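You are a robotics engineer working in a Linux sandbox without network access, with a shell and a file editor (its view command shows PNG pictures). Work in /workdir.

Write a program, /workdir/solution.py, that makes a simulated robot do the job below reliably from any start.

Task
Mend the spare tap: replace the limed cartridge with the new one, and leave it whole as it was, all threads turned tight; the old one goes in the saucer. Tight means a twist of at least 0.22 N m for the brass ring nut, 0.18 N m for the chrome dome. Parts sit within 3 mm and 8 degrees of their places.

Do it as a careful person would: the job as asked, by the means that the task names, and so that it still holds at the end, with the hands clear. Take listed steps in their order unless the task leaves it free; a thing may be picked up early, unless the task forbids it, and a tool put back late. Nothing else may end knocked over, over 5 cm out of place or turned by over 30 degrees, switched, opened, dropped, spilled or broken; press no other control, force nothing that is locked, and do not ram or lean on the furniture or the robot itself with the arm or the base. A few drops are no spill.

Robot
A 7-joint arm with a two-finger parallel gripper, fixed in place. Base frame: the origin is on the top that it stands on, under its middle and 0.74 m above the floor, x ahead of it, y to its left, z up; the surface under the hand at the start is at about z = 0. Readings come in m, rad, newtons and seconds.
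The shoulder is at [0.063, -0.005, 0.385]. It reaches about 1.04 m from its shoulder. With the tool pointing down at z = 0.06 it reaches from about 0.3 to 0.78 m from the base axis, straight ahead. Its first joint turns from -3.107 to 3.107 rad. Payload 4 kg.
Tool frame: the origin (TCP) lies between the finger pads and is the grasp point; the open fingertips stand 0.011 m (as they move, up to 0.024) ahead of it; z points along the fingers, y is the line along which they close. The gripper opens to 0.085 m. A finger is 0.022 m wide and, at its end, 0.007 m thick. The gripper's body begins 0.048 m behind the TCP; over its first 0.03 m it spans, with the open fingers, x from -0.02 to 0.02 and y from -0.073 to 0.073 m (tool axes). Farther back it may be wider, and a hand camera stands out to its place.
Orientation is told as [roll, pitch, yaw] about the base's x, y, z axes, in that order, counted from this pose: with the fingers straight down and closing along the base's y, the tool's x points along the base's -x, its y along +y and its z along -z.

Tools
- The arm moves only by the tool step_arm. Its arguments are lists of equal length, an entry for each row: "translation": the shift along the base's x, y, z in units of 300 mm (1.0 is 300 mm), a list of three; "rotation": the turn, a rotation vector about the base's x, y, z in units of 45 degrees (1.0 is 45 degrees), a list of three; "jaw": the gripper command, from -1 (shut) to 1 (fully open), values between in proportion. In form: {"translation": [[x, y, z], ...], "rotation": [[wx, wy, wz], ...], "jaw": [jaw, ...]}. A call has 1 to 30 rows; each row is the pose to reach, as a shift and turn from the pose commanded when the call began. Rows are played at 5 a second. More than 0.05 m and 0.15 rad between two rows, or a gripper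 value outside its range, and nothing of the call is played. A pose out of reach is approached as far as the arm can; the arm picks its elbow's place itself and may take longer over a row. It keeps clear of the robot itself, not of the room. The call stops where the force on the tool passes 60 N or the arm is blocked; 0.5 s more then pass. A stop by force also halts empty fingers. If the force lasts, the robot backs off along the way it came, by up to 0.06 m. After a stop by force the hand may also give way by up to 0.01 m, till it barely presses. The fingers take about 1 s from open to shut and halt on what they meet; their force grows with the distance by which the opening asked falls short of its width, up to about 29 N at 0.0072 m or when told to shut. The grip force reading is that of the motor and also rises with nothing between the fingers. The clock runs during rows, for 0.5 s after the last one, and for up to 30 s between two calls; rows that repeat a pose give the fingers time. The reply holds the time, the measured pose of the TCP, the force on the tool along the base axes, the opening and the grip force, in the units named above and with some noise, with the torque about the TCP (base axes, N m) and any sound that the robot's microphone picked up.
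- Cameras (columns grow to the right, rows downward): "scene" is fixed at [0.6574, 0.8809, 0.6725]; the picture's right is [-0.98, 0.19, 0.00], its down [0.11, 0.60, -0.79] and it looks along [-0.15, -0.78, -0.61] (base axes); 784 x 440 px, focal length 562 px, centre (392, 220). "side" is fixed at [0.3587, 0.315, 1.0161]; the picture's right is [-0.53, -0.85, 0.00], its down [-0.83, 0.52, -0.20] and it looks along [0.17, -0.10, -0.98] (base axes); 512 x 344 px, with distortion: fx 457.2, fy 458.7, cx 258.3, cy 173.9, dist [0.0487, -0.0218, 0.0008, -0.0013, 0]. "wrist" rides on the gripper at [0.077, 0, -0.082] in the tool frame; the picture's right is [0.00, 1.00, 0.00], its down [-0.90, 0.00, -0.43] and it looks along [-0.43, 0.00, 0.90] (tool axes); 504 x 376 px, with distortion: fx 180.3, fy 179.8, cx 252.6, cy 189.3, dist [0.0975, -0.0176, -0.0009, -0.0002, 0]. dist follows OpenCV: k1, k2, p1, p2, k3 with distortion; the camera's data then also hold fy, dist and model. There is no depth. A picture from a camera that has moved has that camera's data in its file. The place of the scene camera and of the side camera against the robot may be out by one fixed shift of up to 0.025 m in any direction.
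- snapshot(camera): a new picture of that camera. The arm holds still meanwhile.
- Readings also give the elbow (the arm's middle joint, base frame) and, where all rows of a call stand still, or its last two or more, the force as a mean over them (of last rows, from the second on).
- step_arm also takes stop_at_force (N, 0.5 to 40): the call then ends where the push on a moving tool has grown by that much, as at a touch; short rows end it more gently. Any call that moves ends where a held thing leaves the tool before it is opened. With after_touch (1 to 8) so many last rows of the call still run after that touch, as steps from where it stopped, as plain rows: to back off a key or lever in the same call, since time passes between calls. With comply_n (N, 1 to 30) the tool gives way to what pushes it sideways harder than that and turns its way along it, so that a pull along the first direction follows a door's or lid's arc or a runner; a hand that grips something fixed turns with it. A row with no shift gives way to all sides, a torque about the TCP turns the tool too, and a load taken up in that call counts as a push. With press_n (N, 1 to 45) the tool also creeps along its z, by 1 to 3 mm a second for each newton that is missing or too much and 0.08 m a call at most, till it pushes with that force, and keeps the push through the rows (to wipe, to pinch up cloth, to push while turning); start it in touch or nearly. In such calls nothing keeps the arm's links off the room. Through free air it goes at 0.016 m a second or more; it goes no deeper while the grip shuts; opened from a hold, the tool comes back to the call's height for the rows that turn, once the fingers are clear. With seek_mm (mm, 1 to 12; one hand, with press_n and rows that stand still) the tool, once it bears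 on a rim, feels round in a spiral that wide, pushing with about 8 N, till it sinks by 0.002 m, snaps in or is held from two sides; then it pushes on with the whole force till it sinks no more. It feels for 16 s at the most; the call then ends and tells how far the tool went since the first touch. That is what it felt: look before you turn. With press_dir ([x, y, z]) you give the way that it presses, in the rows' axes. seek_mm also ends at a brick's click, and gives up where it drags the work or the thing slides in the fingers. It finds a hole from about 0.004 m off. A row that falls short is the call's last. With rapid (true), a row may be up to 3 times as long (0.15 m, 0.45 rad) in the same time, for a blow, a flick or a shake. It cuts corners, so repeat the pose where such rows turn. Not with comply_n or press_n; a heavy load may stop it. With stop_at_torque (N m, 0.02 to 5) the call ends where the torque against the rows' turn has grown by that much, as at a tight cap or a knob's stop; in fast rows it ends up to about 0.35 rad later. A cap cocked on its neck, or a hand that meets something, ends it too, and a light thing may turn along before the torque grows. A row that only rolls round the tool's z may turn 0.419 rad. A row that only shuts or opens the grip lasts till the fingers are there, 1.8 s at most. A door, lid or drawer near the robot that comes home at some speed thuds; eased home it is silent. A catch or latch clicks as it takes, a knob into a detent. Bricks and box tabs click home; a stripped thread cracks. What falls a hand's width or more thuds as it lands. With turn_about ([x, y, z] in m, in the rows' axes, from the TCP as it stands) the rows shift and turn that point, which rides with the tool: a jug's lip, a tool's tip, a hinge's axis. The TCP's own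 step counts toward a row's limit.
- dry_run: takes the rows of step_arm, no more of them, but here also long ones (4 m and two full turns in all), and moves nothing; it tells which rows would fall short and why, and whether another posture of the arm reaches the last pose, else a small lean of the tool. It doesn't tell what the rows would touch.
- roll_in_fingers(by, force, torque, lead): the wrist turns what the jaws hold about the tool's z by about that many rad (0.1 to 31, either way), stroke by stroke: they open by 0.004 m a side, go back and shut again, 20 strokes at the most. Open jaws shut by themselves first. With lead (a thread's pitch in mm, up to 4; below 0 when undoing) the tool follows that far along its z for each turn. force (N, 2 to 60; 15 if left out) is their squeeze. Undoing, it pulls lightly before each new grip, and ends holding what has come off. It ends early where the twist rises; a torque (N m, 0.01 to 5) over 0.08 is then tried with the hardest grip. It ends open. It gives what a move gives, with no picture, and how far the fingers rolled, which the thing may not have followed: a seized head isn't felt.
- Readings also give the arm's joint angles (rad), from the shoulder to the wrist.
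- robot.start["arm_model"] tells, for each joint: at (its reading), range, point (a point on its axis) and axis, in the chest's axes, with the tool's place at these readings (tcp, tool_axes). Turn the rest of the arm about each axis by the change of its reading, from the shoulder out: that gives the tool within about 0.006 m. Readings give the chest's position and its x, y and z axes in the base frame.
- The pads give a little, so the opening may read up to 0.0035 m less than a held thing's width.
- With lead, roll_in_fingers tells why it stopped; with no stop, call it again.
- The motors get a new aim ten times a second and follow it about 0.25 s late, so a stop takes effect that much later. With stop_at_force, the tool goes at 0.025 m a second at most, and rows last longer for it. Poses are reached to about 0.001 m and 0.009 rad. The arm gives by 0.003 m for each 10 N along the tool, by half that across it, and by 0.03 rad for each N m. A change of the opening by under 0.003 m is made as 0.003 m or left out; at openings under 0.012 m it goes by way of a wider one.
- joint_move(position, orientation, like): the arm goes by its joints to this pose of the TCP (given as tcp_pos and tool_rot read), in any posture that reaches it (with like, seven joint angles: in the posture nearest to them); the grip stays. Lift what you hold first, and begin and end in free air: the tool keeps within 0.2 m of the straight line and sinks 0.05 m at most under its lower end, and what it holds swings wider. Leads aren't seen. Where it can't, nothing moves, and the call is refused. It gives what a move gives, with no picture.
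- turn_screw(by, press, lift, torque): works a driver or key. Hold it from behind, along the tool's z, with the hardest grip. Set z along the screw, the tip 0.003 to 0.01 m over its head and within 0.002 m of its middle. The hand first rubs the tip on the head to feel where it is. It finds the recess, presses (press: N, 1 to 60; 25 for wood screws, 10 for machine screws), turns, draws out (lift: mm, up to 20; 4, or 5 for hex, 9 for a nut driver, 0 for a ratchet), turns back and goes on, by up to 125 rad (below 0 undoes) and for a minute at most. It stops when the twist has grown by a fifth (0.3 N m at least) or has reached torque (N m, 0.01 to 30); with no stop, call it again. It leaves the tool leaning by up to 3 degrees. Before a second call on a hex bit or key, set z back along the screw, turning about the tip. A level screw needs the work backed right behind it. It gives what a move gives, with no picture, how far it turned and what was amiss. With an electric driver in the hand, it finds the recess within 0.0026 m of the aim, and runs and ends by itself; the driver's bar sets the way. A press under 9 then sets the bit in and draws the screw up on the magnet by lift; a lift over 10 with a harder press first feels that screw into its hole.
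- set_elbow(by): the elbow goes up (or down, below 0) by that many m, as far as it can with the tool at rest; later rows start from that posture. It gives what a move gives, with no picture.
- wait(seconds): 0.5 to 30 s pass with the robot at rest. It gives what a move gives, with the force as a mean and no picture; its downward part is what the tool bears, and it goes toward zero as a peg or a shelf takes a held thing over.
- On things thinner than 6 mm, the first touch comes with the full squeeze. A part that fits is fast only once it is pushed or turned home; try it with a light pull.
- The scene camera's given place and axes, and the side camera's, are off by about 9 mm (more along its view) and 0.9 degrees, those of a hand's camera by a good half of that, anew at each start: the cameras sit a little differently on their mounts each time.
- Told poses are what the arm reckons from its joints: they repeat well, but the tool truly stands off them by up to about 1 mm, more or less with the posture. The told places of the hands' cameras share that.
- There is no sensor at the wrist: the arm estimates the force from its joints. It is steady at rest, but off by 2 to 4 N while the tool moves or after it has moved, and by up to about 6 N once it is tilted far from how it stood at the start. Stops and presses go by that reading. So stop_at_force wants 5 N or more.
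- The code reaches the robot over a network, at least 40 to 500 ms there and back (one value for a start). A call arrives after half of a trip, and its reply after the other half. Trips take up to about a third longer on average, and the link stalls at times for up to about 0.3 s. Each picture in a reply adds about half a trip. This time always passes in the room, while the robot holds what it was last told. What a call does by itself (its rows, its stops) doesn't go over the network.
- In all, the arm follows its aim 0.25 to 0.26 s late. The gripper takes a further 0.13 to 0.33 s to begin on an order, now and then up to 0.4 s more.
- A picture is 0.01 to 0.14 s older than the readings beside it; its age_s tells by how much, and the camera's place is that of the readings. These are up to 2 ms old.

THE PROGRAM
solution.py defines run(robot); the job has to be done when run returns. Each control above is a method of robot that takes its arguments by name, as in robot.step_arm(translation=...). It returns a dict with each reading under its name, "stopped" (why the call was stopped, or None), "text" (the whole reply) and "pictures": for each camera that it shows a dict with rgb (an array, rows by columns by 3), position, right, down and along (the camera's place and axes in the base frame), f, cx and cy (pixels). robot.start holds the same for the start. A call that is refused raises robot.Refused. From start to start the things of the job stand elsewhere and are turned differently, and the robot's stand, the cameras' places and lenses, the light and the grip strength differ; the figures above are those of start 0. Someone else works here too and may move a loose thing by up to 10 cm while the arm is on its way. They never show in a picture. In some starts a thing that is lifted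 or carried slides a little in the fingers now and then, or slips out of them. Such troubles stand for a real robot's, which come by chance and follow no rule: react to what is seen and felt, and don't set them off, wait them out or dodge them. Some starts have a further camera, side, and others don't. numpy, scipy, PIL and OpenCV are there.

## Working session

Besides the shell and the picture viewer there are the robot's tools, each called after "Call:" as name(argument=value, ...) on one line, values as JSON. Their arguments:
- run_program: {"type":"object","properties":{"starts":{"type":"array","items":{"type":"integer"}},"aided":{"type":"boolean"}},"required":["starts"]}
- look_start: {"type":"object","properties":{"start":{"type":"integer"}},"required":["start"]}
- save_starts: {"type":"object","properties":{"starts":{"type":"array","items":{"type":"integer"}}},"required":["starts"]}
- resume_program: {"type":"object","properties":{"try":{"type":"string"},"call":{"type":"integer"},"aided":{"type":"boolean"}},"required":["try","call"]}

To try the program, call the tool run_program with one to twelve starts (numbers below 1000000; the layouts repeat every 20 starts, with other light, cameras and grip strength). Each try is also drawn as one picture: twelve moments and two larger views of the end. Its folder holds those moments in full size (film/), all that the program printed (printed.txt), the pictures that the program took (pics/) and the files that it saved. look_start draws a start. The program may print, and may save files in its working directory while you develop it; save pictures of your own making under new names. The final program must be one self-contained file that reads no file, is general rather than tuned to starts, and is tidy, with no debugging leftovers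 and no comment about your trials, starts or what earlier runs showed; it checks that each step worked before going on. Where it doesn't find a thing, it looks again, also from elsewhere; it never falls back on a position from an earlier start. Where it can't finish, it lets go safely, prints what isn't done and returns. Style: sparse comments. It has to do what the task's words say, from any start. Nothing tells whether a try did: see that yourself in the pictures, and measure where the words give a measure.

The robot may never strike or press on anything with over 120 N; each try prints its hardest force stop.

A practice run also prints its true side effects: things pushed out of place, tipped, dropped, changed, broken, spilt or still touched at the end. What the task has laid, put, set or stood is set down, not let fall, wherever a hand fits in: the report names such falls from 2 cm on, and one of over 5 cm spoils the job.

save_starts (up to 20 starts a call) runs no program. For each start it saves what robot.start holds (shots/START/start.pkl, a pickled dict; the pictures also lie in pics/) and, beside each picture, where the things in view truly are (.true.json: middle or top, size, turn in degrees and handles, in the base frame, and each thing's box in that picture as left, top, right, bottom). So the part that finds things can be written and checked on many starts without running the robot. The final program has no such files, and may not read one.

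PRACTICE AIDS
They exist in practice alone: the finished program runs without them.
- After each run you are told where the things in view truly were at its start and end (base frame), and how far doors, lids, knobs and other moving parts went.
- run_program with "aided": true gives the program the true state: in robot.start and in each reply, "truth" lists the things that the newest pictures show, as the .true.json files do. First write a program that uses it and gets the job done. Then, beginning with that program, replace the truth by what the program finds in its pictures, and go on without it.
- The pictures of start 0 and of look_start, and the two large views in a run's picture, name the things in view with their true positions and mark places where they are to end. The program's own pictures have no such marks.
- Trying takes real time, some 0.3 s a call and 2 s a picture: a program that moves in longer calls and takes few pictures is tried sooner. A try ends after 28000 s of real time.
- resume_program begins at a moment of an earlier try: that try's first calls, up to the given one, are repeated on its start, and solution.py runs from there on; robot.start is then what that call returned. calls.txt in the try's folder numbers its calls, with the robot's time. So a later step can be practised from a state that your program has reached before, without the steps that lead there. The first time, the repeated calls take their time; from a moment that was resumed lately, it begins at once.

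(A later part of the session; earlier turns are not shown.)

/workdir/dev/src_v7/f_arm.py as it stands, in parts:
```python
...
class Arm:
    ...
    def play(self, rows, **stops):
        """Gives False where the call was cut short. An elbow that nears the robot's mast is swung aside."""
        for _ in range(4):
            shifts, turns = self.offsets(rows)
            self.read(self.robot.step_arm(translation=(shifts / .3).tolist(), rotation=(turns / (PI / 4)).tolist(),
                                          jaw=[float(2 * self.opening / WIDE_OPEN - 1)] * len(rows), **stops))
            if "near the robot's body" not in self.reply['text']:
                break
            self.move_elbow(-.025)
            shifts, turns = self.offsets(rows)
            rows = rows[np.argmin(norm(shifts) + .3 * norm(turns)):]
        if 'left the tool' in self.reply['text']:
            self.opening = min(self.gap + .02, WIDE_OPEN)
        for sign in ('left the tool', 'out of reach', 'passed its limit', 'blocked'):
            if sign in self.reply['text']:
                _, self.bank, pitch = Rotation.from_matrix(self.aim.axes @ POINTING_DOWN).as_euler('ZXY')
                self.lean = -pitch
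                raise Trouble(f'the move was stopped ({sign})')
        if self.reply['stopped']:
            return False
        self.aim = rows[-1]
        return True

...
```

```bash
cd /workdir; n=$(grep -n "does not sit" runs/045_start137/log.txt | cut -d: -f1); sed -n "$((n-62)),\$p" runs/045_start137/log.txt | grep -v "fit_board\|find_tap\|pic \|withdraw" | sed 's/ el [-0-9.]*//; s/stopped in row \([0-9]*\): the force on the tool changed.*/STOP\1/; s/ cpu.*//; s/step_arm//; s/  */ /g' | cut -c1-150 | head -170
```

```text
 < inspect True
 > grasp ( lever G(0.4087 0.4924 0.0240 h2.15 l0.00 o0.067 b0.00))
 > close_on ( lever G(0.4087 0.4924 0.0240 h2.15 l0.00 o0.067 b0.00) 0.0380)
 . 573 t 1564.0 [0.4083, 0.4916, 0.0692] F [2.8, 2.2, 0.1] Tz -0.01 gap 0.0668 q7 1.094 
 . 574 {'stop_at_force': 8.0} t 1565.4 [0.4086, 0.4921, 0.0619] F [1.4, -0.4, 2.4] Tz 0.12 gap 0.0668 q7 1.093 
 . 575 {'stop_at_force': 6.0} t 1568.0 [0.4087, 0.4917, 0.0236] F [0.8, -0.1, -0.2] Tz -0.05 gap 0.0668 q7 1.107 
 . 576 t 1569.2 [0.4084, 0.4929, 0.0235] F [1.8, -0.4, -0.4] Tz 0.06 gap 0.0668 q7 1.105 
 . 577 t 1570.5 [0.4087, 0.4916, 0.0238] F [2.5, -0.5, 0.4] Tz 0.2 gap 0.0668 q7 1.107 
 . 578 t 1572.7 [0.4087, 0.4917, 0.0238] F [2.2, -1.0, 0.5] Tz 0.17 gap 0.042 q7 1.107 
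 > lift ()
 TRUTH held chrome lever ([0.389, 0.523, 0.025], -57.0, 0)
 . 579 t 1575.4 [0.409, 0.4918, 0.0328] F [0.3, -0.5, -1.0] Tz 0.2 gap 0.042 q7 1.105 
 TRUTH held chrome lever ([0.388, 0.523, 0.224], -56.0, 4)
 . 580 t 1577.6 [0.4091, 0.4917, 0.2347] F [1.0, 1.1, 0.2] Tz -0.02 gap 0.042 q7 1.115 
 > insert ( lever)
 > bring ( [0.477 0.272 0.157] 1.1737 0.0000 0.0400)
 TRUTH held chrome lever ([0.49, 0.306, 0.221], -111.0, 8)
 . 581 t 1580.4 [0.4763, 0.2705, 0.2345] F [0.7, -0.5, -1.2] Tz -0.02 gap 0.042 q7 0.644 
 > see_foot ()
 fit (0.9855 P(0.4766 0.2711 0.2111 y67.3 t0))
 fit (0.9970 P(0.4766 0.2711 0.2111 y70.5 t0))
 < see_foot 0.2111
 TRUTH held chrome lever ([0.492, 0.305, 0.207], -114.0, 8)
 . 583 t 1582.3 [0.477, 0.2708, 0.2199] F [2.7, 0.8, 1.3] Tz -0.07 gap 0.042 q7 0.602 
 . 584 t 1583.5 [0.4771, 0.2717, 0.2198] F [2.8, -0.2, 1.1] Tz -0.06 gap 0.042 q7 0.6 
 < bring 0.1804
 TRUTH held chrome lever ([0.491, 0.305, 0.172], -114.0, 8)
 . 585 {'stop_at_force': 6.0} t 1586.1 [0.4762, 0.271, 0.1849] F [2.5, -2.3, 2.3] Tz 0.09 gap 0.042 q7 0.623 STOP2
 . 586 {'stop_at_force': 6.0} t 1587.4 [0.4762, 0.271, 0.1848] F [0.9, -1.9, 2.4] Tz -0.04 gap 0.042 q7 0.623 STOP1
 > see_foot ()
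 fit (0.8738 P(0.4766 0.2716 0.1619 y67.5 t0))
 fit (1.0415 P(0.4766 0.2716 0.1619 y65.0 t0))
 < see_foot 0.1618
 > press_home ( lever)
 > grip_afresh ( 0.1830)
 TRUTH held chrome lever ([0.488, 0.305, 0.174], -109.0, 0)
 . 588 t 1589.9 [0.476, 0.272, 0.1849] F [1.2, 0.2, 0.8] Tz 0.17 gap 0.06 q7 0.614 
 . 589 t 1591.1 [0.4761, 0.2719, 0.1824] F [0.7, 1.5, 0.5] Tz 0.11 gap 0.06 q7 0.614 
 . 590 t 1592.4 [0.4771, 0.272, 0.1828] F [0.2, 0.9, 1.0] Tz 0.11 gap 0.06 q7 0.616 
 . 591 t 1594.5 [0.4771, 0.2721, 0.1828] F [0.3, 0.8, 1.0] Tz 0.1 gap 0.0416 q7 0.616 
 TRUTH held chrome lever ([0.487, 0.306, 0.173], -107.0, 0)
 . 592 {'stop_at_force': 35} t 1596.1 [0.4775, 0.2731, 0.1766] F [-2.4, -0.4, 16.3] Tz -0.09 gap 0.0412 q7 0.613 heard: snap
 . 593 t 1597.4 [0.4775, 0.2731, 0.1766] F [4.9, 4.6, -2.9] Tz -0.08 gap 0.0412 q7 0.613 
 > release ()
 . 594 t 1599.9 [0.4775, 0.2731, 0.1766] F [2.3, 0.2, -0.3] Tz 0.12 gap 0.0676 q7 0.611 
 . 595 t 1601.3 [0.4772, 0.2715, 0.1841] F [3.7, -1.4, 1.7] Tz -0.04 gap 0.0676 q7 0.614 
 . 596 t 1603.2 [0.4776, 0.2714, 0.2243] F [0.3, 0.4, -0.6] Tz 0.17 gap 0.0676 q7 0.604 
 > lever_sits_right ()
 . 597 t 1604.4 [0.4778, 0.2717, 0.2401] F [0.7, 0.7, 0.6] Tz -0.04 gap 0.0676 q7 0.6 
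 . 598 t 1606.2 [0.4269, 0.2512, 0.2398] F [3.6, -0.4, 0.0] Tz 0.05 gap 0.0676 q7 0.145 
 . 600 t 1608.1 [0.4189, 0.2339, 0.2403] F [1.7, 1.7, -1.5] Tz -0.01 gap 0.0676 q7 0.147 
 . 601 {'stop_at_force': 8.0} t 1609.3 [0.4178, 0.2342, 0.2345] F [2.4, 1.1, -1.1] Tz 0.11 gap 0.0676 q7 0.147 
 < find_mark (0.6482 [0.4764 0.2713 0.182 ] 1.3020)
 < lever_sits_right False
 PRINT fit the lever: the lever does not sit as it did
 > let_go ()
 . 604 t 1611.8 [0.4178, 0.2342, 0.2347] F [2.4, 1.1, -1.1] Tz 0.13 gap 0.0676 q7 0.147 
 . 605 t 1613.3 [0.4183, 0.2341, 0.2374] F [0.6, 0.0, 0.1] Tz 0.18 gap 0.0676 q7 0.145 
 . 606 t 1614.9 [0.4186, 0.2336, 0.3302] F [2.3, -0.5, 0.4] Tz 0.07 gap 0.0676 q7 0.115 
 . 607 joint_move t 1617.2 [0.4182, 0.2333, 0.3301] F [0.9, 0.5, -0.5] Tz 0.08 gap 0.0676 q7 -0.072 
 > put_on ( lever)
 > take ( lever)
 . 608 t 1618.5 [0.4265, 0.2505, 0.3295] F [0.5, 0.4, -0.2] Tz 0.13 gap 0.0676 q7 -0.086 
 . 609 {'stop_at_force': 8.0} t 1623.1 [0.4264, 0.2501, 0.2401] F [1.2, 1.1, -0.5] Tz 0.01 gap 0.0676 q7 -0.115 
 > grasp ( lever G(0.4768 0.2713 0.1810 h1.18 l0.00 o0.067 b0.00))
 > close_on ( lever G(0.4768 0.2713 0.1810 h1.18 l0.00 o0.067 b0.00) 0.0380)
 . 611 t 1625.8 [0.4773, 0.272, 0.235] F [3.0, 0.4, -0.5] Tz -0.06 gap 0.0676 q7 0.398 
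 . 612 {'stop_at_force': 8.0} t 1627.5 [0.4765, 0.2716, 0.219] F [1.8, -0.2, 0.7] Tz 0.05 gap 0.0676 q7 0.387 
 . 613 {'stop_at_force': 6.0} t 1630.1 [0.4763, 0.2717, 0.1805] F [1.9, 1.1, 1.3] Tz 0.14 gap 0.0676 q7 0.368 
 . 614 t 1632.1 [0.4765, 0.2717, 0.1809] F [2.3, 1.4, 1.4] Tz 0.14 gap 0.0416 q7 0.368 
 > lift ()
 . 615 t 1634.8 [0.476, 0.2713, 0.181] F [5.2, 3.9, -16.0] Tz 0.05 gap 0.0416 q7 0.367 
 . 616 t 1636.6 [0.476, 0.2713, 0.181] F [-0.7, 0.6, 1.4] Tz 0.04 gap 0.0416 q7 0.367 
 PRINT fit the lever: the lever does not come free
 > let_go ()
 . 618 t 1639.0 [0.477, 0.2712, 0.1812] F [2.9, -0.6, -0.4] Tz 0.1 gap 0.058 q7 0.375 
 . 619 t 1640.4 [0.4766, 0.2711, 0.1845] F [2.1, 0.2, 1.0] Tz 0.04 gap 0.058 q7 0.377 
 . 620 t 1641.9 [0.4771, 0.2719, 0.2354] F [2.4, 0.8, 0.7] Tz -0.02 gap 0.058 q7 0.401 
 . 621 t 1643.5 [0.4769, 0.2712, 0.3302] F [2.5, 0.6, -0.7] Tz 0.13 gap 0.058 q7 0.443 
 . 622 joint_move t 1645.8 [0.4766, 0.271, 0.33] F [1.9, 1.3, 0.2] Tz -0.04 gap 0.058 q7 0.03 
 > put_on ( lever)
 > take ( lever)
 . 623 t 1647.2 [0.4263, 0.2499, 0.33] F [1.7, -0.2, 1.8] Tz 0.01 gap 0.058 q7 0.007 
 . 624 {'stop_at_force': 8.0} t 1651.8 [0.4264, 0.25, 0.2391] F [3.0, -0.7, 2.6] Tz 0.26 gap 0.058 q7 0.007 
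 > grasp ( lever G(0.4761 0.2712 0.1810 h1.18 l0.00 o0.067 b0.00))
 > close_on ( lever G(0.4761 0.2712 0.1810 h1.18 l0.00 o0.067 b0.00) 0.0380)
 . 626 t 1654.5 [0.4761, 0.2714, 0.235] F [-0.6, 0.7, 2.7] Tz 0.18 gap 0.0668 q7 0.511 
 . 627 {'stop_at_force': 8.0} t 1656.2 [0.476, 0.2715, 0.2191] F [2.8, 0.4, 0.7] Tz 0.22 gap 0.0668 q7 0.506 
 . 628 {'stop_at_force': 6.0} t 1658.8 [0.4762, 0.2719, 0.1813] F [1.1, 0.2, 1.1] Tz -0.13 gap 0.0668 q7 0.497 
 . 629 t 1660.0 [0.4763, 0.2707, 0.1816] F [1.1, -0.7, 0.9] Tz -0.01 gap 0.0668 q7 0.499 
 . 630 t 1662.2 [0.4759, 0.2709, 0.1818] F [1.1, 0.4, 0.3] Tz 0.0 gap 0.0416 q7 0.499 
 > lift ()
 . 631 t 1664.9 [0.4759, 0.2709, 0.1818] F [5.3, 3.5, -16.3] Tz -0.01 gap 0.0416 q7 0.497 
 . 632 t 1666.7 [0.4759, 0.2709, 0.1818] F [0.8, 0.3, 0.1] Tz -0.02 gap 0.0416 q7 0.497 
 PRINT fit the lever: the lever does not come free
 > let_go ()
 . 634 t 1669.1 [0.4759, 0.2709, 0.1818] F [1.4, 0.4, 0.1] Tz -0.01 gap 0.058 q7 0.497 
 . 635 t 1670.6 [0.4762, 0.2709, 0.1839] F [1.8, 0.0, 1.3] Tz 0.11 gap 0.058 q7 0.499 
 . 636 t 1672.0 [0.476, 0.2715, 0.2353] F [1.4, 0.4, 0.1] Tz 0.07 gap 0.058 q7 0.511 
 . 637 t 1673.7 [0.476, 0.2705, 0.33] F [2.1, -0.2, -0.4] Tz 0.13 gap 0.058 q7 0.529 
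 . 638 joint_move t 1676.2 [0.4758, 0.2709, 0.3299] F [3.3, -1.4, 1.6] Tz 0.0 gap 0.058 q7 0.009 
 > put_on ( lever)
 > take ( lever)
 . 639 t 1677.6 [0.4258, 0.2484, 0.3305] F [2.5, -1.4, 0.4] Tz 0.0 gap 0.058 q7 -0.002 
 . 640 {'stop_at_force': 8.0} t 1682.3 [0.4263, 0.2487, 0.2397] F [2.3, -1.1, 1.2] Tz 0.01 gap 0.058 q7 0.009 
 > grasp ( lever G(0.4761 0.2712 0.1810 h1.18 l0.00 o0.067 b0.00))
 > close_on ( lever G(0.4761 0.2712 0.1810 h1.18 l0.00 o0.067 b0.00) 0.0380)
 . 642 t 1685.0 [0.4763, 0.2707, 0.2355] F [2.5, 1.6, 1.5] Tz 0.28 gap 0.0668 q7 0.515 
 . 643 {'stop_at_force': 8.0} t 1686.7 [0.4765, 0.2705, 0.2192] F [1.6, 0.2, -0.2] Tz 0.21 gap 0.0668 q7 0.511 
 . 644 t 1687.9 [0.4763, 0.2719, 0.2193] F [1.7, 0.8, -1.2] Tz 0.11 gap 0.0668 q7 0.51 
 . 645 t 1689.2 [0.4756, 0.2708, 0.2195] F [1.7, 0.5, -0.1] Tz -0.02 gap 0.0668 q7 0.51 
 . 646 {'stop_at_force': 6.0} t 1691.8 [0.4758, 0.2708, 0.1812] F [3.5, 1.5, 0.4] Tz 0.09 gap 0.0668 q7 0.499 
 . 647 t 1693.8 [0.4759, 0.2708, 0.1815] F [3.2, 1.6, 0.1] Tz 0.05 gap 0.0416 q7 0.499 
 > lift ()
 TRUTH held chrome lever ([0.486, 0.305, 0.182], -107.0, 0)
 . 648 t 1696.4 [0.4756, 0.2702, 0.1904] F [1.5, -0.9, -1.3] Tz 0.06 gap 0.0416 q7 0.499 heard: pop
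 TRUTH held chrome lever ([0.487, 0.305, 0.213], -107.0, 0)
 . 649 {'stop_at_force': 9} t 1700.7 [0.4758, 0.2707, 0.2214] F [2.4, 0.5, 0.4] Tz 0.22 gap 0.0416 q7 0.508 
 TRUTH held chrome lever ([0.486, 0.306, 0.227], -107.0, 0)
 . 650 t 1701.9 [0.4753, 0.2711, 0.2349] F [1.9, 1.1, -3.0] Tz 0.16 gap 0.0416 q7 0.51 
 > insert ( lever)
 > bring ( [0.4761 0.2712 0.157 ] 1.1776 0.0000 0.0400)
 > see_foot ()
 fit (0.7092 P(0.4756 0.2715 0.2121 y67.5 t0))
 fit (0.8985 P(0.4756 0.2715 0.2121 y71.1 t0))
 < see_foot 0.2121
 TRUTH held chrome lever ([0.49, 0.304, 0.212], -111.0, 0)
 . 652 t 1703.8 [0.4766, 0.2699, 0.2199] F [3.3, 0.4, -0.8] Tz -0.07 gap 0.0416 q7 0.464 
 TRUTH held chrome lever ([0.488, 0.305, 0.212], -111.0, 0)
 . 653 t 1705.0 [0.4754, 0.2711, 0.2201] F [2.3, 0.2, 0.4] Tz -0.1 gap 0.0416 q7 0.461 
 < bring 0.1799
 TRUTH held chrome lever ([0.488, 0.304, 0.175], -111.0, 0)
 . 654 {'stop_at_force': 6.0} t 1707.8 [0.475, 0.2705, 0.1826] F [0.0, -1.9, 0.5] Tz 0.09 gap 0.0416 q7 0.452 STOP2
 . 655 {'stop_at_force': 6.0} t 1709.1 [0.475, 0.2705, 0.1826] F [0.4, -1.8, 0.8] Tz 0.08 gap 0.0416 q7 0.452 STOP2
 > see_foot ()
 fit (0.7746 P(0.4752 0.2710 0.1591 y67.6 t0))
 fit (0.8898 P(0.4752 0.2710 0.1591 y70.3 t0))
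 < see_foot 0.1590
 > press_home ( lever)
 > grip_afresh ( 0.1830)
 . 657 t 1711.6 [0.475, 0.2704, 0.1826] F [0.8, -1.3, 0.3] Tz 0.09 gap 0.06 q7 0.452 
 . 658 t 1712.8 [0.475, 0.2704, 0.1825] F [0.8, -1.2, 0.4] Tz 0.09 gap 0.06 q7 0.452 
 . 659 t 1714.0 [0.4759, 0.2714, 0.1826] F [1.3, 0.2, 1.0] Tz -0.1 gap 0.06 q7 0.45 
 . 660 t 1716.1 [0.4759, 0.2713, 0.1826] F [1.4, 0.1, 1.2] Tz -0.07 gap 0.0416 q7 0.452 
 TRUTH held chrome lever ([0.488, 0.304, 0.173], -110.0, 0)
 . 661 {'stop_at_force': 35} t 1717.8 [0.4765, 0.2727, 0.1763] F [-0.7, -2.3, 17.5] Tz -0.06 gap 0.0416 q7 0.447 heard: snap
 . 662 t 1719.0 [0.4765, 0.2727, 0.1763] F [5.9, 3.1, -2.2] Tz -0.07 gap 0.0416 q7 0.445 
 > release ()
 . 663 t 1721.5 [0.4765, 0.2728, 0.1763] F [3.3, -0.4, 1.2] Tz 0.12 gap 0.0668 q7 0.445 
 . 664 t 1722.9 [0.4763, 0.2713, 0.1834] F [2.7, -0.3, 0.6] Tz -0.02 gap 0.0668 q7 0.449 
 . 665 t 1725.0 [0.4759, 0.2716, 0.2241] F [1.6, -0.6, -0.2] Tz 0.07 gap 0.0668 q7 0.454 
 > lever_sits_right ()
 . 666 t 1726.2 [0.4762, 0.2717, 0.2405] F [0.6, 0.7, 1.5] Tz 0.04 gap 0.0668 q7 0.457 
 . 667 t 1728.0 [0.426, 0.2499, 0.2403] F [2.5, -1.0, -0.1] Tz 0.04 gap 0.0668 q7 0.005 
 . 669 t 1729.9 [0.4176, 0.2322, 0.2397] F [2.2, -0.3, -1.0] Tz 0.21 gap 0.0668 q7 0.009 
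 . 670 {'stop_at_force': 8.0} t 1731.2 [0.4169, 0.2323, 0.2346] F [2.2, 1.9, 0.8] Tz 0.2 gap 0.0668 q7 0.007 
 < find_mark (0.6308 [0.4755 0.2702 0.182 ] 1.2378)
 < lever_sits_right True
 > discard ( old cartridge)
 > saucer_is_filled ()
 > find_saucer ()
 . 672 t 1732.9 [0.4171, 0.2324, 0.25] F [2.5, -0.6, 0.8] Tz 0.21 gap 0.0668 q7 0.007 
 . 673 t 1735.4 [0.5942, 0.4025, 0.2492] F [2.4, 1.0, -0.4] Tz 0.03 gap 0.0668 q7 -0.014 
 fit (1.0469 P(0.6851 0.4712 0.0000 y0.0 t0))
 < find_saucer 
 < saucer_is_filled True
 . 675 t 1737.6 [0.5944, 0.4021, 0.3307] F [3.9, -0.8, 1.9] Tz 0.23 gap 0.0668 q7 -0.012 
 PRINT Done.
```

```bash
cd /workdir; ls dev dev/src; cat dev/build.sh; cat dev/src/j_job.py
```

```text
dev:
aided1.py
brief.py
build.sh
debug.py
ed.py
events.py
examset.pkl
exp1.py
exp2.py
exp3.py
exp4.py
exp5.py
exp6.py
geo.py
hooks.py
hooks_drill.py
hooks_plain.py
hooks_storm.py
hooks_tap.py
lib.py
lib0.py
lib1.py
mkset.py
mont.py
pics.py
scores.py
slides.py
src
src_v1
src_v2
src_v3
src_v4
src_v5
src_v6
src_v7
t1.py
t2.py
t3.py
t4.py
t4b.py
t4c.py
t4d.py
t5.py
t5set.py
t6.py
t6b.py
t7.py
t_change.py
t_hold.py
t_lever.py
t_rest.py
t_shapes.py
t_sit.py
t_yaw.py
t_yaw2.py
t_z.py
tight.py
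unused.py

dev/src:
a_geo.py
b_shape.py
c_view.py
d_find.py
e_fit.py
f_arm.py
g_bench.py
h_eyes.py
i_hand.py
j_job.py
#!/bin/sh
cd /workdir
if [ "$1" = clean ]; then cat dev/src/*.py > solution.py; else cat dev/src/*.py dev/debug.py dev/hooks.py > solution.py; fi
python3 -m py_compile solution.py && wc -l solution.py
ATTEMPTS, SEARCHES = 15, 4


class Job:
    def __init__(self, robot):
        self.arm = Arm(robot)
        self.lever, self.dome, self.nut, self.old, self.new = self.parts = make_parts()
        self.eyes = Eyes(self.arm, self.parts)
        self.hand = Hand(self.arm, self.eyes)
        self.laid_in_saucer = False

    @property
    def bench(self):
        return self.eyes.bench

    def survey(self):
        if not self.bench:
            self.eyes.survey()
        self.hand.fetch(self.new)
        self.eyes.find_saucer()

    def holds_fast(self):
        """Try the held part with a light pull."""
        arm = self.arm
        start = arm.tool.p
        arm.go(flat(arm.aim.p, start[2] + .004), step=.0015, rest=2)
        fast = arm.height - start[2] < .002
        if fast:
            arm.go(flat(arm.aim.p, start[2]))
        return fast

    def grip_afresh(self, z, wrist=None):
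        """Let go of a part on the tap and take it again, at that height and with that turn of the wrist."""
        arm = self.arm
        arm.set_fingers(self.hand.width + .018)
        arm.go(flat(arm.aim.p, z))
        if wrist is not None:
            arm.roll(wrist - arm.wrist)
        arm.centre_over(self.bench.tap.p)
        arm.set_fingers(0.)
        self.hand.check()

    def unscrew(self, part):
        arm = self.arm
        for stroke in range(8):
            if not self.holds_fast():
                return
            part.threaded = max(part.threaded, stroke * 5.2)
            self.grip_afresh(arm.height, -2.6)
            arm.go(flat(arm.aim.p, arm.height + .0015))
            arm.roll(5.2)
            self.hand.check()
            arm.go(flat(arm.aim.p, arm.height))
        raise Trouble(f'the {part.name} does not come off')

    def take(self, part, lean=0.):
        """Get a part into the hand, from the tap or from wherever it stands."""
        if part.in_tap:
            tap = self.eyes.find_tap()
            part.pose = Pose(tap.p + up(part.seat), tap.yaw)
        else:
            self.hand.fetch(part)
        tap, pose = self.bench.tap, part.pose
        if part.has_handle:
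            twists = steps(.4, .2)
        else:
            twists = steps(PI, .2) if part.pitch else np.arange(4) * PI / 2
        twist = max(twists, key=lambda twist: (
            self.bench.ease(upright_grip(part, pose.yaw + twist, lean), part)
            - .02 * abs(twist) * part.has_handle
            - .004 * abs(wrap(pose.yaw + twist - self.arm.heading))
            - .05 * (abs(wrap(tap.yaw + twist - azimuth(tap.p))) > 2.8 and not part.pitch)))
        try:
            self.hand.grasp(part, upright_grip(part, pose.yaw + twist, lean))
        except Trouble:
            if part.in_tap:
                part.in_tap, part.pose = False, None
            raise
        if part.in_tap and part.pitch:
            self.unscrew(part)
        self.hand.lift()

    def take_off(self, part):
        if part.in_tap:
            self.take(part)
            self.hand.park()
        self.hand.fetch(part)

    def discard(self, part):
        hand = self.hand
        if self.laid_in_saucer and self.eyes.saucer_is_filled():
            return
        self.laid_in_saucer = False
        self.take(part, reaching_lean(self.bench.saucer.p))
        self.eyes.find_saucer(hand.lean)
        saucer = self.bench.saucer.p
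        if not hand.touch_down(saucer + up(.005), azimuth(saucer), hand.lean):
            raise Trouble('the cartridge met something over the saucer')
        hand.release()
        if not self.eyes.saucer_is_filled():
            raise Trouble('the cartridge is not in the saucer')
        self.laid_in_saucer = True

    def insert(self, part):
        arm, hand, tap = self.arm, self.hand, self.bench.tap
        heading = tap.yaw + hand.twist
        if part.pitch:
            heading = max(steps(PI, .2), key=lambda one: self.bench.ease(Grip(tap(up(part.seat + part.grip)), one)))
        yaw = heading - hand.twist
        tries = [(np.zeros(3), 0.)] + [(.0018 * way(heading + k * PI / 2), 0.) for k in range(4)]
        tries += [(np.zeros(3), turn) for turn in (.07, -.07) if not part.pitch]
        for offset, turn in tries:
            z = hand.bring(tap.p + offset + up(part.seat), yaw + hand.twist + turn, 0., .04)
            arm.lower(z - .005)
            if hand.see_foot() < part.seat + .007:
                part.in_tap = True
                return
            arm.rise(z + .04, slowly=.004)
        raise Trouble(f'the {part.name} does not go on')

    def tighten(self, part):
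        """A thread is tight once two rolls have ended on their torque; a slow stroke after each adds a margin."""
        arm, rolled, stops = self.arm, 0., 0
        self.grip_afresh(part.seat + part.grip + .003)
        arm.lower(arm.height - .005)
        for _ in range(10):
            rolled += arm.roll_in_fingers(by=25, force=30, lead=part.pitch * 1000, torque=.3)
            stops += 'torque asked' in arm.reply['text'] and rolled > part.threaded - 1
            if arm.reply['stopped']:
                self.grip_afresh(part.seat + part.grip + .001, 1.)
                arm.go(turn=-.35, swing=.02, stop_at_torque=.6)
            if stops == 2:
                break
        else:
            raise Trouble(f'the {part.name} does not turn tight')
        if not self.holds_fast():
            raise Trouble(f'the {part.name} has not taken the thread')

    def press_home(self, part):
        arm = self.arm
        self.grip_afresh(part.seat + part.grip + .002)
        for _ in range(3):
            if 'snap' not in arm.heard:
                arm.go(flat(arm.aim.p, part.seat + part.grip - .014), stop_at_force=35)
            if 'snap' in arm.heard:
                arm.go(flat(arm.aim.p, part.seat + part.grip))
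                return
            arm.go(flat(arm.aim.p, part.seat + part.grip + .006), step=.002)
        raise Trouble(f'the {part.name} does not snap on')

    def confirm_cartridge(self):
        new = self.new
        if not new.in_tap:
            self.put_on(new)
        if not self.eyes.shows_in_tap(new):
            new.in_tap, new.pose = False, None
            raise Trouble('the new cartridge is not in the tap')

    def put_on(self, part):
        if not part.in_tap:
            if not part.stands:
                self.hand.fetch(part)
            self.eyes.find_tap()
            if part is self.nut:
                self.confirm_cartridge()
        self.take(part)
        self.arm.heard = ''
        self.insert(part)
        if part.pitch:
            self.tighten(part)
        if part is self.lever:
            self.press_home(part)
        self.hand.release()
        if part is self.lever and not self.eyes.lever_sits_right():
            raise Trouble('the lever does not sit as it did')

    def attempt(self, name, step, *arguments):
        for _ in range(ATTEMPTS):
            try:
                step(*arguments)
                return True
            except (Trouble, self.arm.robot.Refused) as trouble:
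                print(f'{name}: {trouble}')
            for _ in range(3):
                with suppress(Trouble, self.arm.robot.Refused):
                    self.hand.let_go()
                    break
            if any(part.misses >= SEARCHES for part in self.parts):
                break
        return False

    def run(self):
        plan = [('find the things', self.survey)]
        plan += [(f'take off the {part.name}', self.take_off, part) for part in (self.lever, self.dome, self.nut)]
        plan += [('put the old cartridge in the saucer', self.discard, self.old)]
        plan += [(f'fit the {part.name}', self.put_on, part) for part in (self.new, self.nut, self.dome, self.lever)]
        plan += [('see that the old cartridge is still in the saucer', self.discard, self.old)]
        while plan and self.attempt(*plan[0]):
            plan.pop(0)
        if plan:
            print('Not done:', '; '.join(name for name, *_ in plan))
        else:
            self.arm.rise(CLEAR)
            print('Done.')


def run(robot):
    Job(robot).run()
```

```bash
cd /workdir; cat dev/src/i_hand.py; cat dev/src/f_arm.py
```

```text
TURNING_LEAN, TIPPING = -.45, .87


def grip_on(middle, floor, heading, lean, width):
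    """The grip with the TCP as near to middle as the floor lets the fingertips come."""
    back = max(floor + tip_depth(lean) + .002 - middle[2], 0.) / np.cos(lean)
    return Grip(middle - back * attitude(heading, lean)[:, 2], heading, lean, min(width + .02, WIDE_OPEN))


def tips_at(p, heading, lean, opening):
    """The grip with the lowest edge of the fingertips at p."""
    ahead = max(TCP_TO_TIPS * np.sin(lean) - .011 * np.cos(lean), 0)
    return Grip(p + up(tip_depth(lean)) - ahead * way(heading), heading, lean, opening)


def upright_grip(part, heading, lean=0.):
    return tips_at(part.pose.p + up(part.grip - TCP_TO_TIPS), heading, lean, part.width + .025)


def is_lying(pose):
    return abs(pose.axes[2, 2]) < .5


def carrying_grips(part):
    """All the ways to take a part as it lies."""
    pose = part.pose
    axis, waist = bearing(pose.axes[:, 2]), pose(up(part.waist))
    if is_lying(pose):
        ways = [(pose(up(part.height / 2)), axis + PI / 2, part.height)]
        ways += [(waist, axis, 2 * part.radius)] * (not part.has_handle)
    else:
        twists = steps(.4, .2) if part.has_handle else steps(PI / 2, .26)
        ways = [(waist, pose.yaw + twist, 2 * part.radius) for twist in twists]
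    if part.has_handle:
        ways += [(pose(point), pose.yaw, .002 if is_lying(pose) else .009) for point in HANDLE]
    floor = part.shape.lowest(pose)
    return [grip_on(middle, BOARD_TOP if middle[2] > BOARD_TOP else floor, heading + side, lean, width)
            for middle, heading, width in ways for side in (0, PI) for lean in (TURNING_LEAN, 0., .3, .55, .8)]


def righting_grips(part):
    """The ways to turn a part towards upright; the lever's grips go on to where it is tipped and left."""
    pose = part.pose
    axis, waist, floor = bearing(pose.axes[:, 2]), pose(up(part.waist)), part.shape.lowest(pose)
    if is_lying(pose) and part.has_handle:
        rim, ways = flat(pose.p, floor), []
        for side in (1, -1):
            grip = grip_on(waist, floor + part.radius, axis - side * PI / 2, 0., part.height)
            bank = side * TIPPING
            tipped = grip._replace(p=rim + turned(bank * way(grip.heading)) @ (grip.p - rim), bank=bank)
            ways.append([grip, tipped, tipped.moved(up(.008) - .04 * way(axis), 0.)])
        return ways
    if is_lying(pose):
        headings = [axis]
    else:
        headings = (pose.yaw + (np.array([.4, -.4]) if part.has_handle else steps(PI, .3))) if pose.tilt > 1 else []
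    return [[grip_on(waist + .01 * way(one), floor, one, TURNING_LEAN, 2 * part.radius)] for one in headings]


def dragging_grips(part, bench):
    """The ways to draw a part into the open under the shut fingertips, each from its first grip to its last."""
    waist, shifts = part.pose(up(part.waist)), .06 * way(steps(PI, .3))
    if norm(flat(waist - bench.saucer.p)) < .055:
        return []
    ends = part.pose([up(part.waist), HANDLE[-1] if part.has_handle else up(part.height)])
    room = np.min([bench.room(end + share * shifts, part) / share for end in ends for share in (.5, 1.)], 0)
    awkward = (abs(norm(flat(waist - SHOULDER) + shifts) - .5) - .15).clip(0)
    by = shifts[np.argmax(room.clip(None, .07) - awkward)]
    top = flat(waist, part.pose(part.shape.points)[:, 2].max())
    grips = [tips_at(top, azimuth(top) + turn, lean, 0.) for turn in steps(2.4, .3) for lean in (0., .55, .8, 1.)]
    return [[grip, grip.moved(by, 0.)] for grip in grips]


class Hand:
    """Takes, carries and sets down the parts; hold is the pose of the held one in the tool's frame."""

    def __init__(self, arm, eyes):
        self.arm, self.eyes = arm, eyes
        self.part = self.hold = self.width = self.lean = self.square = None
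        self.tried = []

    @property
    def pose(self):
        return Pose(self.arm.tool(self.hold.p), self.arm.tool.axes @ self.hold.axes)

    @property
    def twist(self):
        """By how much the hand's heading differs from the way that the part points."""
        return -bearing(attitude(0., self.lean) @ self.hold.axes[:, 0])

    def close_on(self, part, grip, above):
        arm, p = self.arm, grip.p
        arm.opening, part.stands = grip.opening, False
        self.tried.append(grip)
        arm.travel(flat(p, min(p[2] + above, TRAVEL)), grip.heading, grip.lean)
        arm.centre_over(p)
        if arm.lower(p[2]) > p[2] + .003:
            raise Trouble(f'the fingers met something over the {part.name}')
        arm.centre_over(p)
        tool = arm.tool
        arm.set_fingers(0.)
        if arm.gap < .002:
            raise Trouble(f'the fingers did not find the {part.name}')
        self.hold = Pose(tool.local(part.pose.p), tool.axes.T @ part.pose.axes)
        self.part, self.width, self.lean, self.square = part, arm.gap, grip.lean, False

    def grasp(self, part, grip):
        self.close_on(part, grip, .038)
        if abs(self.width - part.width) > .0025:
            self.part = None
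            raise Trouble(f'the fingers did not close on the {part.name}')
        self.hold.p[1], self.square = 0., not grip.lean
        self.tried.pop()

    def holding(self):
        if not self.part or self.arm.opening:
            return False
        return abs(self.arm.gap - self.width) < (.0025 if self.square else .4 * self.width)

    def check(self):
        if not self.holding():
            raise Trouble(f'the {self.part.name} has left the fingers')

    def lift(self):
        arm, part = self.arm, self.part
        start, in_tap = arm.aim.p, part.in_tap
        part.in_tap, part.pose = False, None
        arm.go(start + up(.009), step=.0015, rest=2)
        if arm.height < start[2] + .005 or in_tap and not arm.go(start + up(.04), step=.002, stop_at_force=9):
            self.part, part.in_tap = None, in_tap
            arm.go(flat(start, max(start[2], arm.height - .009)), step=.003)
            raise Trouble(f'the {part.name} does not come free')
        arm.rise(TRAVEL)
        self.check()

    def see_foot(self):
        """A part may slide in the fingers: see how it sits now, and give the height of its lowest point."""
        arm, part = self.arm, self.part
        self.check()
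        if self.square:
            views, shape = [arm.look()], LEVER_HUB if part.has_handle else part.shape
            self.hold.p[2] = part.grip + .007
            _, pose = fit(views, shape, self.pose, [shift(up(1.))], [(.011, .001)])
            if part.has_handle:
                _, pose = fit(views, part.shape, pose, TURNING, [(.24, .03)])
            self.hold = Pose(flat(self.hold.p, arm.tool.local(pose.p)[2]), arm.tool.axes.T @ pose.axes)
        return part.shape.lowest(self.pose)

    def underside(self, heading, lean):
        """From the TCP to the point under the part's waist, level with its lowest point."""
        axes = attitude(heading, lean)
        pose = Pose(axes @ self.hold.p, axes @ self.hold.axes)
        return flat(pose(up(self.part.waist)), self.part.shape.lowest(pose))

    def bring(self, p, heading, lean, above):
        """Hold the part that high over p; gives the height of the tool with the part at p."""
        arm = self.arm
        if norm(flat(p - self.pose.p)) > .01 or lean != arm.lean:
            arm.travel(flat(p - self.underside(heading, lean), TRAVEL), heading, lean)
        twist = self.twist
        self.see_foot()
        heading += self.twist - twist
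        goal = p - self.underside(heading, lean)
        arm.go(goal + up(above), heading, lean)
        arm.centre_over(p, self.hold(up(self.part.waist)))
        self.check()
        return goal[2]

    def release(self):
        part, arm, pose = self.part, self.arm, self.pose
        if not part.in_tap:
            axes = yawed(pose.yaw) if pose.tilt < .5 else pose.axes
            part.pose = part.shape.resting(flat(pose(part.shape.middle)), axes)
        self.part, part.stands = None, self.square
        arm.set_fingers(self.width + .025)
        arm.rise(0., slowly=.003)
        arm.go(arm.aim(up(-.04)), step=.01)

    def touch_down(self, p, heading, lean):
        """Lower the part on to p; gives False where it meets something sooner."""
        z = self.bring(p, heading, lean, .07)
        self.arm.lower(z - .012)
        return self.see_foot() < p[2] + (.012 if self.square else .03)

    def park(self, turn=0., later=()):
        """Set the part down in the open, with the hand leaning further by turn and with room for the later grips.

        These are told from the place under the part, with the hand's heading at zero.
        """
        bench, part, lean = self.eyes.bench, self.part, self.lean + turn
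        grip = Grip(-self.underside(0., lean), 0., lean, self.width + .025)
        grips = [grip, grip._replace(p=grip.tool(up(-.04))), *later]
        p, heading = bench.parking(part, grips, -self.twist)
        if not self.touch_down(p, heading, lean):
            # Either the place is taken, or the part hangs askew and will touch as early elsewhere.
            bench.shunned.append(p)
            self.lift()
            self.touch_down(*bench.parking(part, grips, -self.twist), lean)
        self.release()

    def tip_over(self, tipped, left):
        """Tip the held lever over the rim of its foot, and draw the fingers out from under it."""
        arm = self.arm
        arm.rise(arm.height + .008)
        arm.go(tipped.p + up(.008), bank=tipped.bank, swing=.08)
        arm.lower(tipped.p[2])
        self.part = None
        arm.set_fingers(self.width + .008)
        arm.go(arm.aim.p + left.p - tipped.p, step=.004)
        arm.go(arm.aim.p + up(.06))
        arm.go(flat(arm.aim.p, TRAVEL), bank=0.)
        arm.withdraw()

    def drag(self, first, last):
        arm = self.arm
        arm.opening = 0.
        self.tried.append(first)
        arm.travel(flat(first.p, TRAVEL), first.heading, first.lean)
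        arm.lower(first.p[2] - .015)
        arm.go(flat(last.p, arm.height), step=.004, press_n=7, press_dir=[0, 0, -1])
        arm.withdraw()
        arm.set_fingers(WIDE_OPEN)

    def easiest(self, part, ways):
        """The best of several runs of grips, with its merit; grips like those that were tried count for less."""
        def merit(grip):
            alike = sum(np.exp(-norm(grip.p - old.p) / .015 - norm((grip.tool.axes - old.tool.axes).ravel()))
                        for old in self.tried)
            return self.eyes.bench.ease(grip, part) - .01 * abs(grip.lean) - .05 * alike

        def off_centre(grip):
            return max(norm(flat(grip.p - part.pose.p)) - .025, 0)

        return best([(-9., None)] + [(min(map(merit, grips)) - .25 * off_centre(grips[0]), grips) for grips in ways])

    def rearrange(self, part):
        """Bring a part that lies badly one step nearer to standing upright in the open."""
        pose, ways = part.pose, righting_grips(part)
        merit, grips = self.easiest(part, ways)
        if merit > 0 and (len(grips) == 1 or pose(up(part.waist))[2] < part.radius + .003):
            self.close_on(part, grips[0], TRAVEL)
            if grips[1:]:
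                self.tip_over(*grips[1:])
            else:
                self.lift()
                self.park(PI / 2)
            return
        merit, (grip,) = self.easiest(part, [[grip] for grip in carrying_grips(part)])
        dragging, grips = self.easiest(part, dragging_grips(part, self.eyes.bench))
        if merit < min(dragging - .03, 0):
            self.drag(*grips)
            return
        self.close_on(part, grip, TRAVEL)
        self.lift()
        later = min(ways, key=lambda one: abs(wrap(one[0].heading - grip.heading)), default=[])
        self.park(0., [one.moved(-flat(pose(up(part.waist))), 0.).moved(np.zeros(3), -grip.heading) for one in later])

    def pick_off_tap(self, part, pose):
        """Take a fallen part off the tap, across the way that it hangs, and park it."""
        middle, part.pose = pose(part.shape.middle), pose
        heading = pose.yaw if part.has_handle or pose.tilt < .15 else bearing(pose.axes[:, 2])
        heading += PI * (abs(wrap(heading - azimuth(middle))) > PI / 2)
        z = max(middle[2] + .012, part.seat + min(part.grip, .06) + .003)
        with suppress(Trouble):
            self.close_on(part, Grip(flat(middle, z), heading), .038)
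        if not self.part or self.width < (.008 if part.is_cartridge else 2 * part.radius - .004):
            self.part = part.pose = None
            self.let_go()
            return
        part.in_tap = True
        self.lift()
        self.park()

    def fetch(self, part):
        """Have a loose part stand upright where the hand can take it, and know just where."""
        eyes = self.eyes
        for _ in range(10):
            if part.stands and eyes.inspect(part):
                return
            if not part.pose and (pose := eyes.search_tap(part)):
                self.pick_off_tap(part, pose)
            eyes.search(part)
            if not part.pose:
                raise Trouble(f'the {part.name} was not found')
            awkward = sum(norm(flat(grip.p - part.pose.p)) < .015 for grip in self.tried[-3:]) > 1
            part.stands = not awkward and part.pose.tilt < .1 and part.pose.p[2] < .003 and eyes.inspect(part)
            if part.stands:
                return
            self.rearrange(part)
        raise Trouble(f'the {part.name} does not come to stand')

    def let_go(self):
        """Put down what is still held, and get the hand clear."""
        if self.holding() and not self.part.in_tap:
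            self.arm.withdraw()
            self.park()
        self.part = None
        with suppress(Trouble):
            self.arm.set_fingers(self.arm.opening or self.arm.gap + .016)
        self.arm.withdraw()


class Trouble(Exception):
    """A step did not work."""


class Grip(NamedTuple):
    """A pose of the hand, with the opening of its fingers."""
    p: np.ndarray
    heading: float
    lean: float = 0.
    opening: float = WIDE_OPEN
    bank: float = 0.

    @property
    def tool(self):
        return Pose(self.p, attitude(self.heading, self.lean, self.bank))

    def moved(self, p, turn):
        return self._replace(p=Pose(p, turn)(self.p), heading=self.heading + turn)

    def spare_reach(self):
        """How far inside its range the wrist stays as the hand comes down to this pose."""
        wrist = self.tool(up(-WRIST_TO_TCP)) - SHOULDER
        spans = norm([wrist, wrist + up(max(TRAVEL - self.p[2], 0.))])
        return min(spans.min() - .26, .71 - spans.max(), norm(flat(wrist)) - .19, norm(flat(self.p - SHOULDER)) - .19)

    def balls(self):
        """The hand as balls: their middles and radii."""
        y = self.opening / 2
        finger = np.array([[.006, y + .004, .018, .005], [-.006, y + .004, .018, .005], [0, y + .008, -.005, .012],
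                           [0, .035 + y / 2, -.05, .02]])
        balls = np.vstack([finger, finger * [1, -1, 1, 1], BODY_BALLS])
        return self.tool(balls[:, :3]), balls[:, 3]


def lookout(p, z=LOOKOUT):
    """The place nearest to p from which the hand can look down with any heading."""
    return flat(SHOULDER, z) + np.clip(norm(flat(p - SHOULDER)), .33, .56) * way(azimuth(p))


def tip_depth(lean):
    """How far the fingertips reach under the TCP."""
    return TCP_TO_TIPS * np.cos(lean) + .011 * abs(np.sin(lean))


class Arm:
    """Moves the tool by place, heading, lean and bank, and keeps the last readings."""

    def __init__(self, robot):
        self.robot = robot
        self.opening, self.lean, self.bank = WIDE_OPEN, 0., 0.
        self.mount, self.camera_shifts, self.heard = np.zeros(6), [], ''
        self.read(robot.start)

    def read(self, reply):
        self.reply = reply
        axes = Rotation.from_euler('xyz', reply['tool_rot']).as_matrix() @ READING_AXES
        self.tool = self.aim = Pose(reply['tcp_pos'], axes)
        self.gap = reply['finger_gap']
        self.heard += str(reply.get('heard', ''))

    @property
    def height(self):
        return self.tool.p[2]

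    @property
    def heading(self):
        return bearing(self.aim.axes[:, 1]) + PI / 2

    @property
    def wrist(self):
        """The heading counted from the arm's own direction, with the turns that the last joint has made."""
        joint = self.reply['joint angles'][6]
        return joint + wrap(self.heading - azimuth(self.aim.p) - joint)

    @property
    def elbow_aside(self):
        return (self.reply['elbow'] - SHOULDER) @ way(azimuth(self.tool(up(-WRIST_TO_TCP))) + PI / 2)

    def move_elbow(self, by):
        with suppress(self.robot.Refused):
            self.read(self.robot.set_elbow(by=by))

    def straighten(self):
        """Take the elbow-up posture, in which the wrist turns equally far both ways."""
        p, heading = self.aim.p, azimuth(self.aim.p)
        orientation = Rotation.from_matrix(attitude(heading) @ READING_AXES).as_euler('xyz')
        with suppress(self.robot.Refused):
            self.read(self.robot.joint_move(position=p.tolist(), orientation=orientation.tolist(),
                                            like=[float(heading), .4, 0., 1.4, 0., 1.3, 0.]))
            self.lean = self.bank = 0.

    def withdraw(self):
        """Go up and back to the usual posture, from wherever the hand was stopped."""
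        with suppress(Trouble):
            self.rise(TRAVEL, slowly=.003)
        with suppress(Trouble):
            self.go(lookout(self.aim.p, max(self.height, CLEAR)), lean=0., bank=0.)
        self.straighten()

    def offsets(self, rows):
        shifts = np.array([row.p - self.aim.p for row in rows])
        return shifts, Rotation.from_matrix([row.axes @ self.aim.axes.T for row in rows]).as_rotvec()

    def play(self, rows, **stops):
        """Gives False where the call was cut short. An elbow that nears the robot's mast is swung aside."""
        for _ in range(4):
            shifts, turns = self.offsets(rows)
            self.read(self.robot.step_arm(translation=(shifts / .3).tolist(), rotation=(turns / (PI / 4)).tolist(),
                                          jaw=[float(2 * self.opening / WIDE_OPEN - 1)] * len(rows), **stops))
            if "near the robot's body" not in self.reply['text']:
                break
            self.move_elbow(-.025)
            shifts, turns = self.offsets(rows)
            rows = rows[np.argmin(norm(shifts) + .3 * norm(turns)):]
        if 'left the tool' in self.reply['text']:
            self.opening = min(self.gap + .02, WIDE_OPEN)
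        for sign in ('left the tool', 'out of reach', 'passed its limit', 'blocked'):
            if sign in self.reply['text']:
                _, self.bank, pitch = Rotation.from_matrix(self.aim.axes @ POINTING_DOWN).as_euler('ZXY')
                self.lean = -pitch
                raise Trouble(f'the move was stopped ({sign})')
        if self.reply['stopped']:
            return False
        self.aim = rows[-1]
        return True

    def go(self, p=None, heading=None, lean=None, bank=None, turn=0., step=.04, swing=.13, rest=1, **stops):
        start, angles = self.aim.p, np.array([self.heading, self.lean, self.bank])
        p = start if p is None else p
        self.lean = self.lean if lean is None else lean
        self.bank = self.bank if bank is None else bank
        if heading is not None:
            turn = wrap(heading - angles[0])
            wrist = self.wrist + turn - wrap(azimuth(p) - azimuth(start))
            turn -= 2 * PI * np.sign(wrist) * (abs(wrist) > WRIST_RANGE)
        change = np.array([turn, self.lean - angles[1], self.bank - angles[2]])
        count = int(max(norm(p - start) / step, norm(change) / swing)) + 1
        rows = [Pose(start + share * (p - start), attitude(*(angles + share * change)))
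                for share in np.r_[np.arange(1, count + 1) / count, np.ones(rest)]]
        for some in np.array_split(rows, int(max(len(rows) / 28, abs(turn) / 2.5)) + 1):
            if not self.play(list(some), **stops):
                return False
            if count > 5 and not stops and abs(self.elbow_aside) > .18:
                self.move_elbow(.06)
        return True

    def roll(self, turn):
        self.go()
        self.go(turn=turn, swing=.2)

    def centre_over(self, p, tip=np.zeros(3)):
        """Take out the last millimetre, till the point tip of the tool stands over p."""
        for _ in range(2):
            error = flat(p - self.tool(tip))
            if norm(error) < .0006:
                break
            self.go(self.aim.p + error)

    def rise(self, z, slowly=0.):
        if slowly:
            self.go(self.aim.p + up(slowly), step=.0015, rest=0)
        if z > self.aim.p[2] + .001:
            self.go(flat(self.aim.p, z))

    def lower(self, z, force=6.):
        """Go down to z or to a touch, and tell the height; a touch counts once it is felt twice."""
        goal = flat(self.aim.p, z)
        for _ in range(4):
            before = self.height
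            if self.go(goal, stop_at_force=force) or before - self.height < .001:
                break
        return self.height

    def face_out(self, p, lean):
        self.go(p, azimuth(p), lean if Grip(p, azimuth(p), lean).spare_reach() > 0 else .3)

    def travel(self, p, heading, lean=0.):
        """Go over everything that stands on the table, then down to p."""
        near = norm(flat(p - self.aim.p)) < .09 and abs(wrap(heading - self.heading)) + abs(lean - self.lean) < .3
        swing = abs(wrap(heading - azimuth(p) - self.wrist))
        z = max(self.aim.p[2] if near else TRAVEL, p[2])
        self.rise(z)
        # Wide turns are made upright, and wide leans in the arm's own plane.
        if not near and max(abs(lean), abs(self.lean)) > (.2 if swing > .8 else .6):
            if self.lean > .6:
                self.face_out(self.aim.p, self.lean)
            self.go(lookout(self.aim.p, CLEAR), lean=0.)
            self.go(lookout(p, CLEAR), azimuth(p))
            self.straighten()
            if lean > .6:
                self.face_out(flat(p, z), lean)
            else:
                self.go(heading=heading)
        self.go(flat(p, z), heading, lean)
        if p[2] < z - .0001 and self.lower(p[2], 8.) > p[2] + .005:
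            raise Trouble('the hand met something on its way down')

    def set_fingers(self, opening):
        self.opening = min(opening, WIDE_OPEN)
        self.play([self.aim] * 3)

    def roll_in_fingers(self, **how):
        self.read(self.robot.roll_in_fingers(**how))
        self.opening = min(self.gap, WIDE_OPEN)
        return self.reply['fingers rolled']

    def look(self, rows=HAND_ROW):
        picture = self.robot.snapshot(camera='wrist')['pictures']['wrist']
        self.camera_shifts.append(View(picture).tool().p - self.tool.p)
        return View(picture, np.median(self.camera_shifts, 0), self.mount, rows)
```

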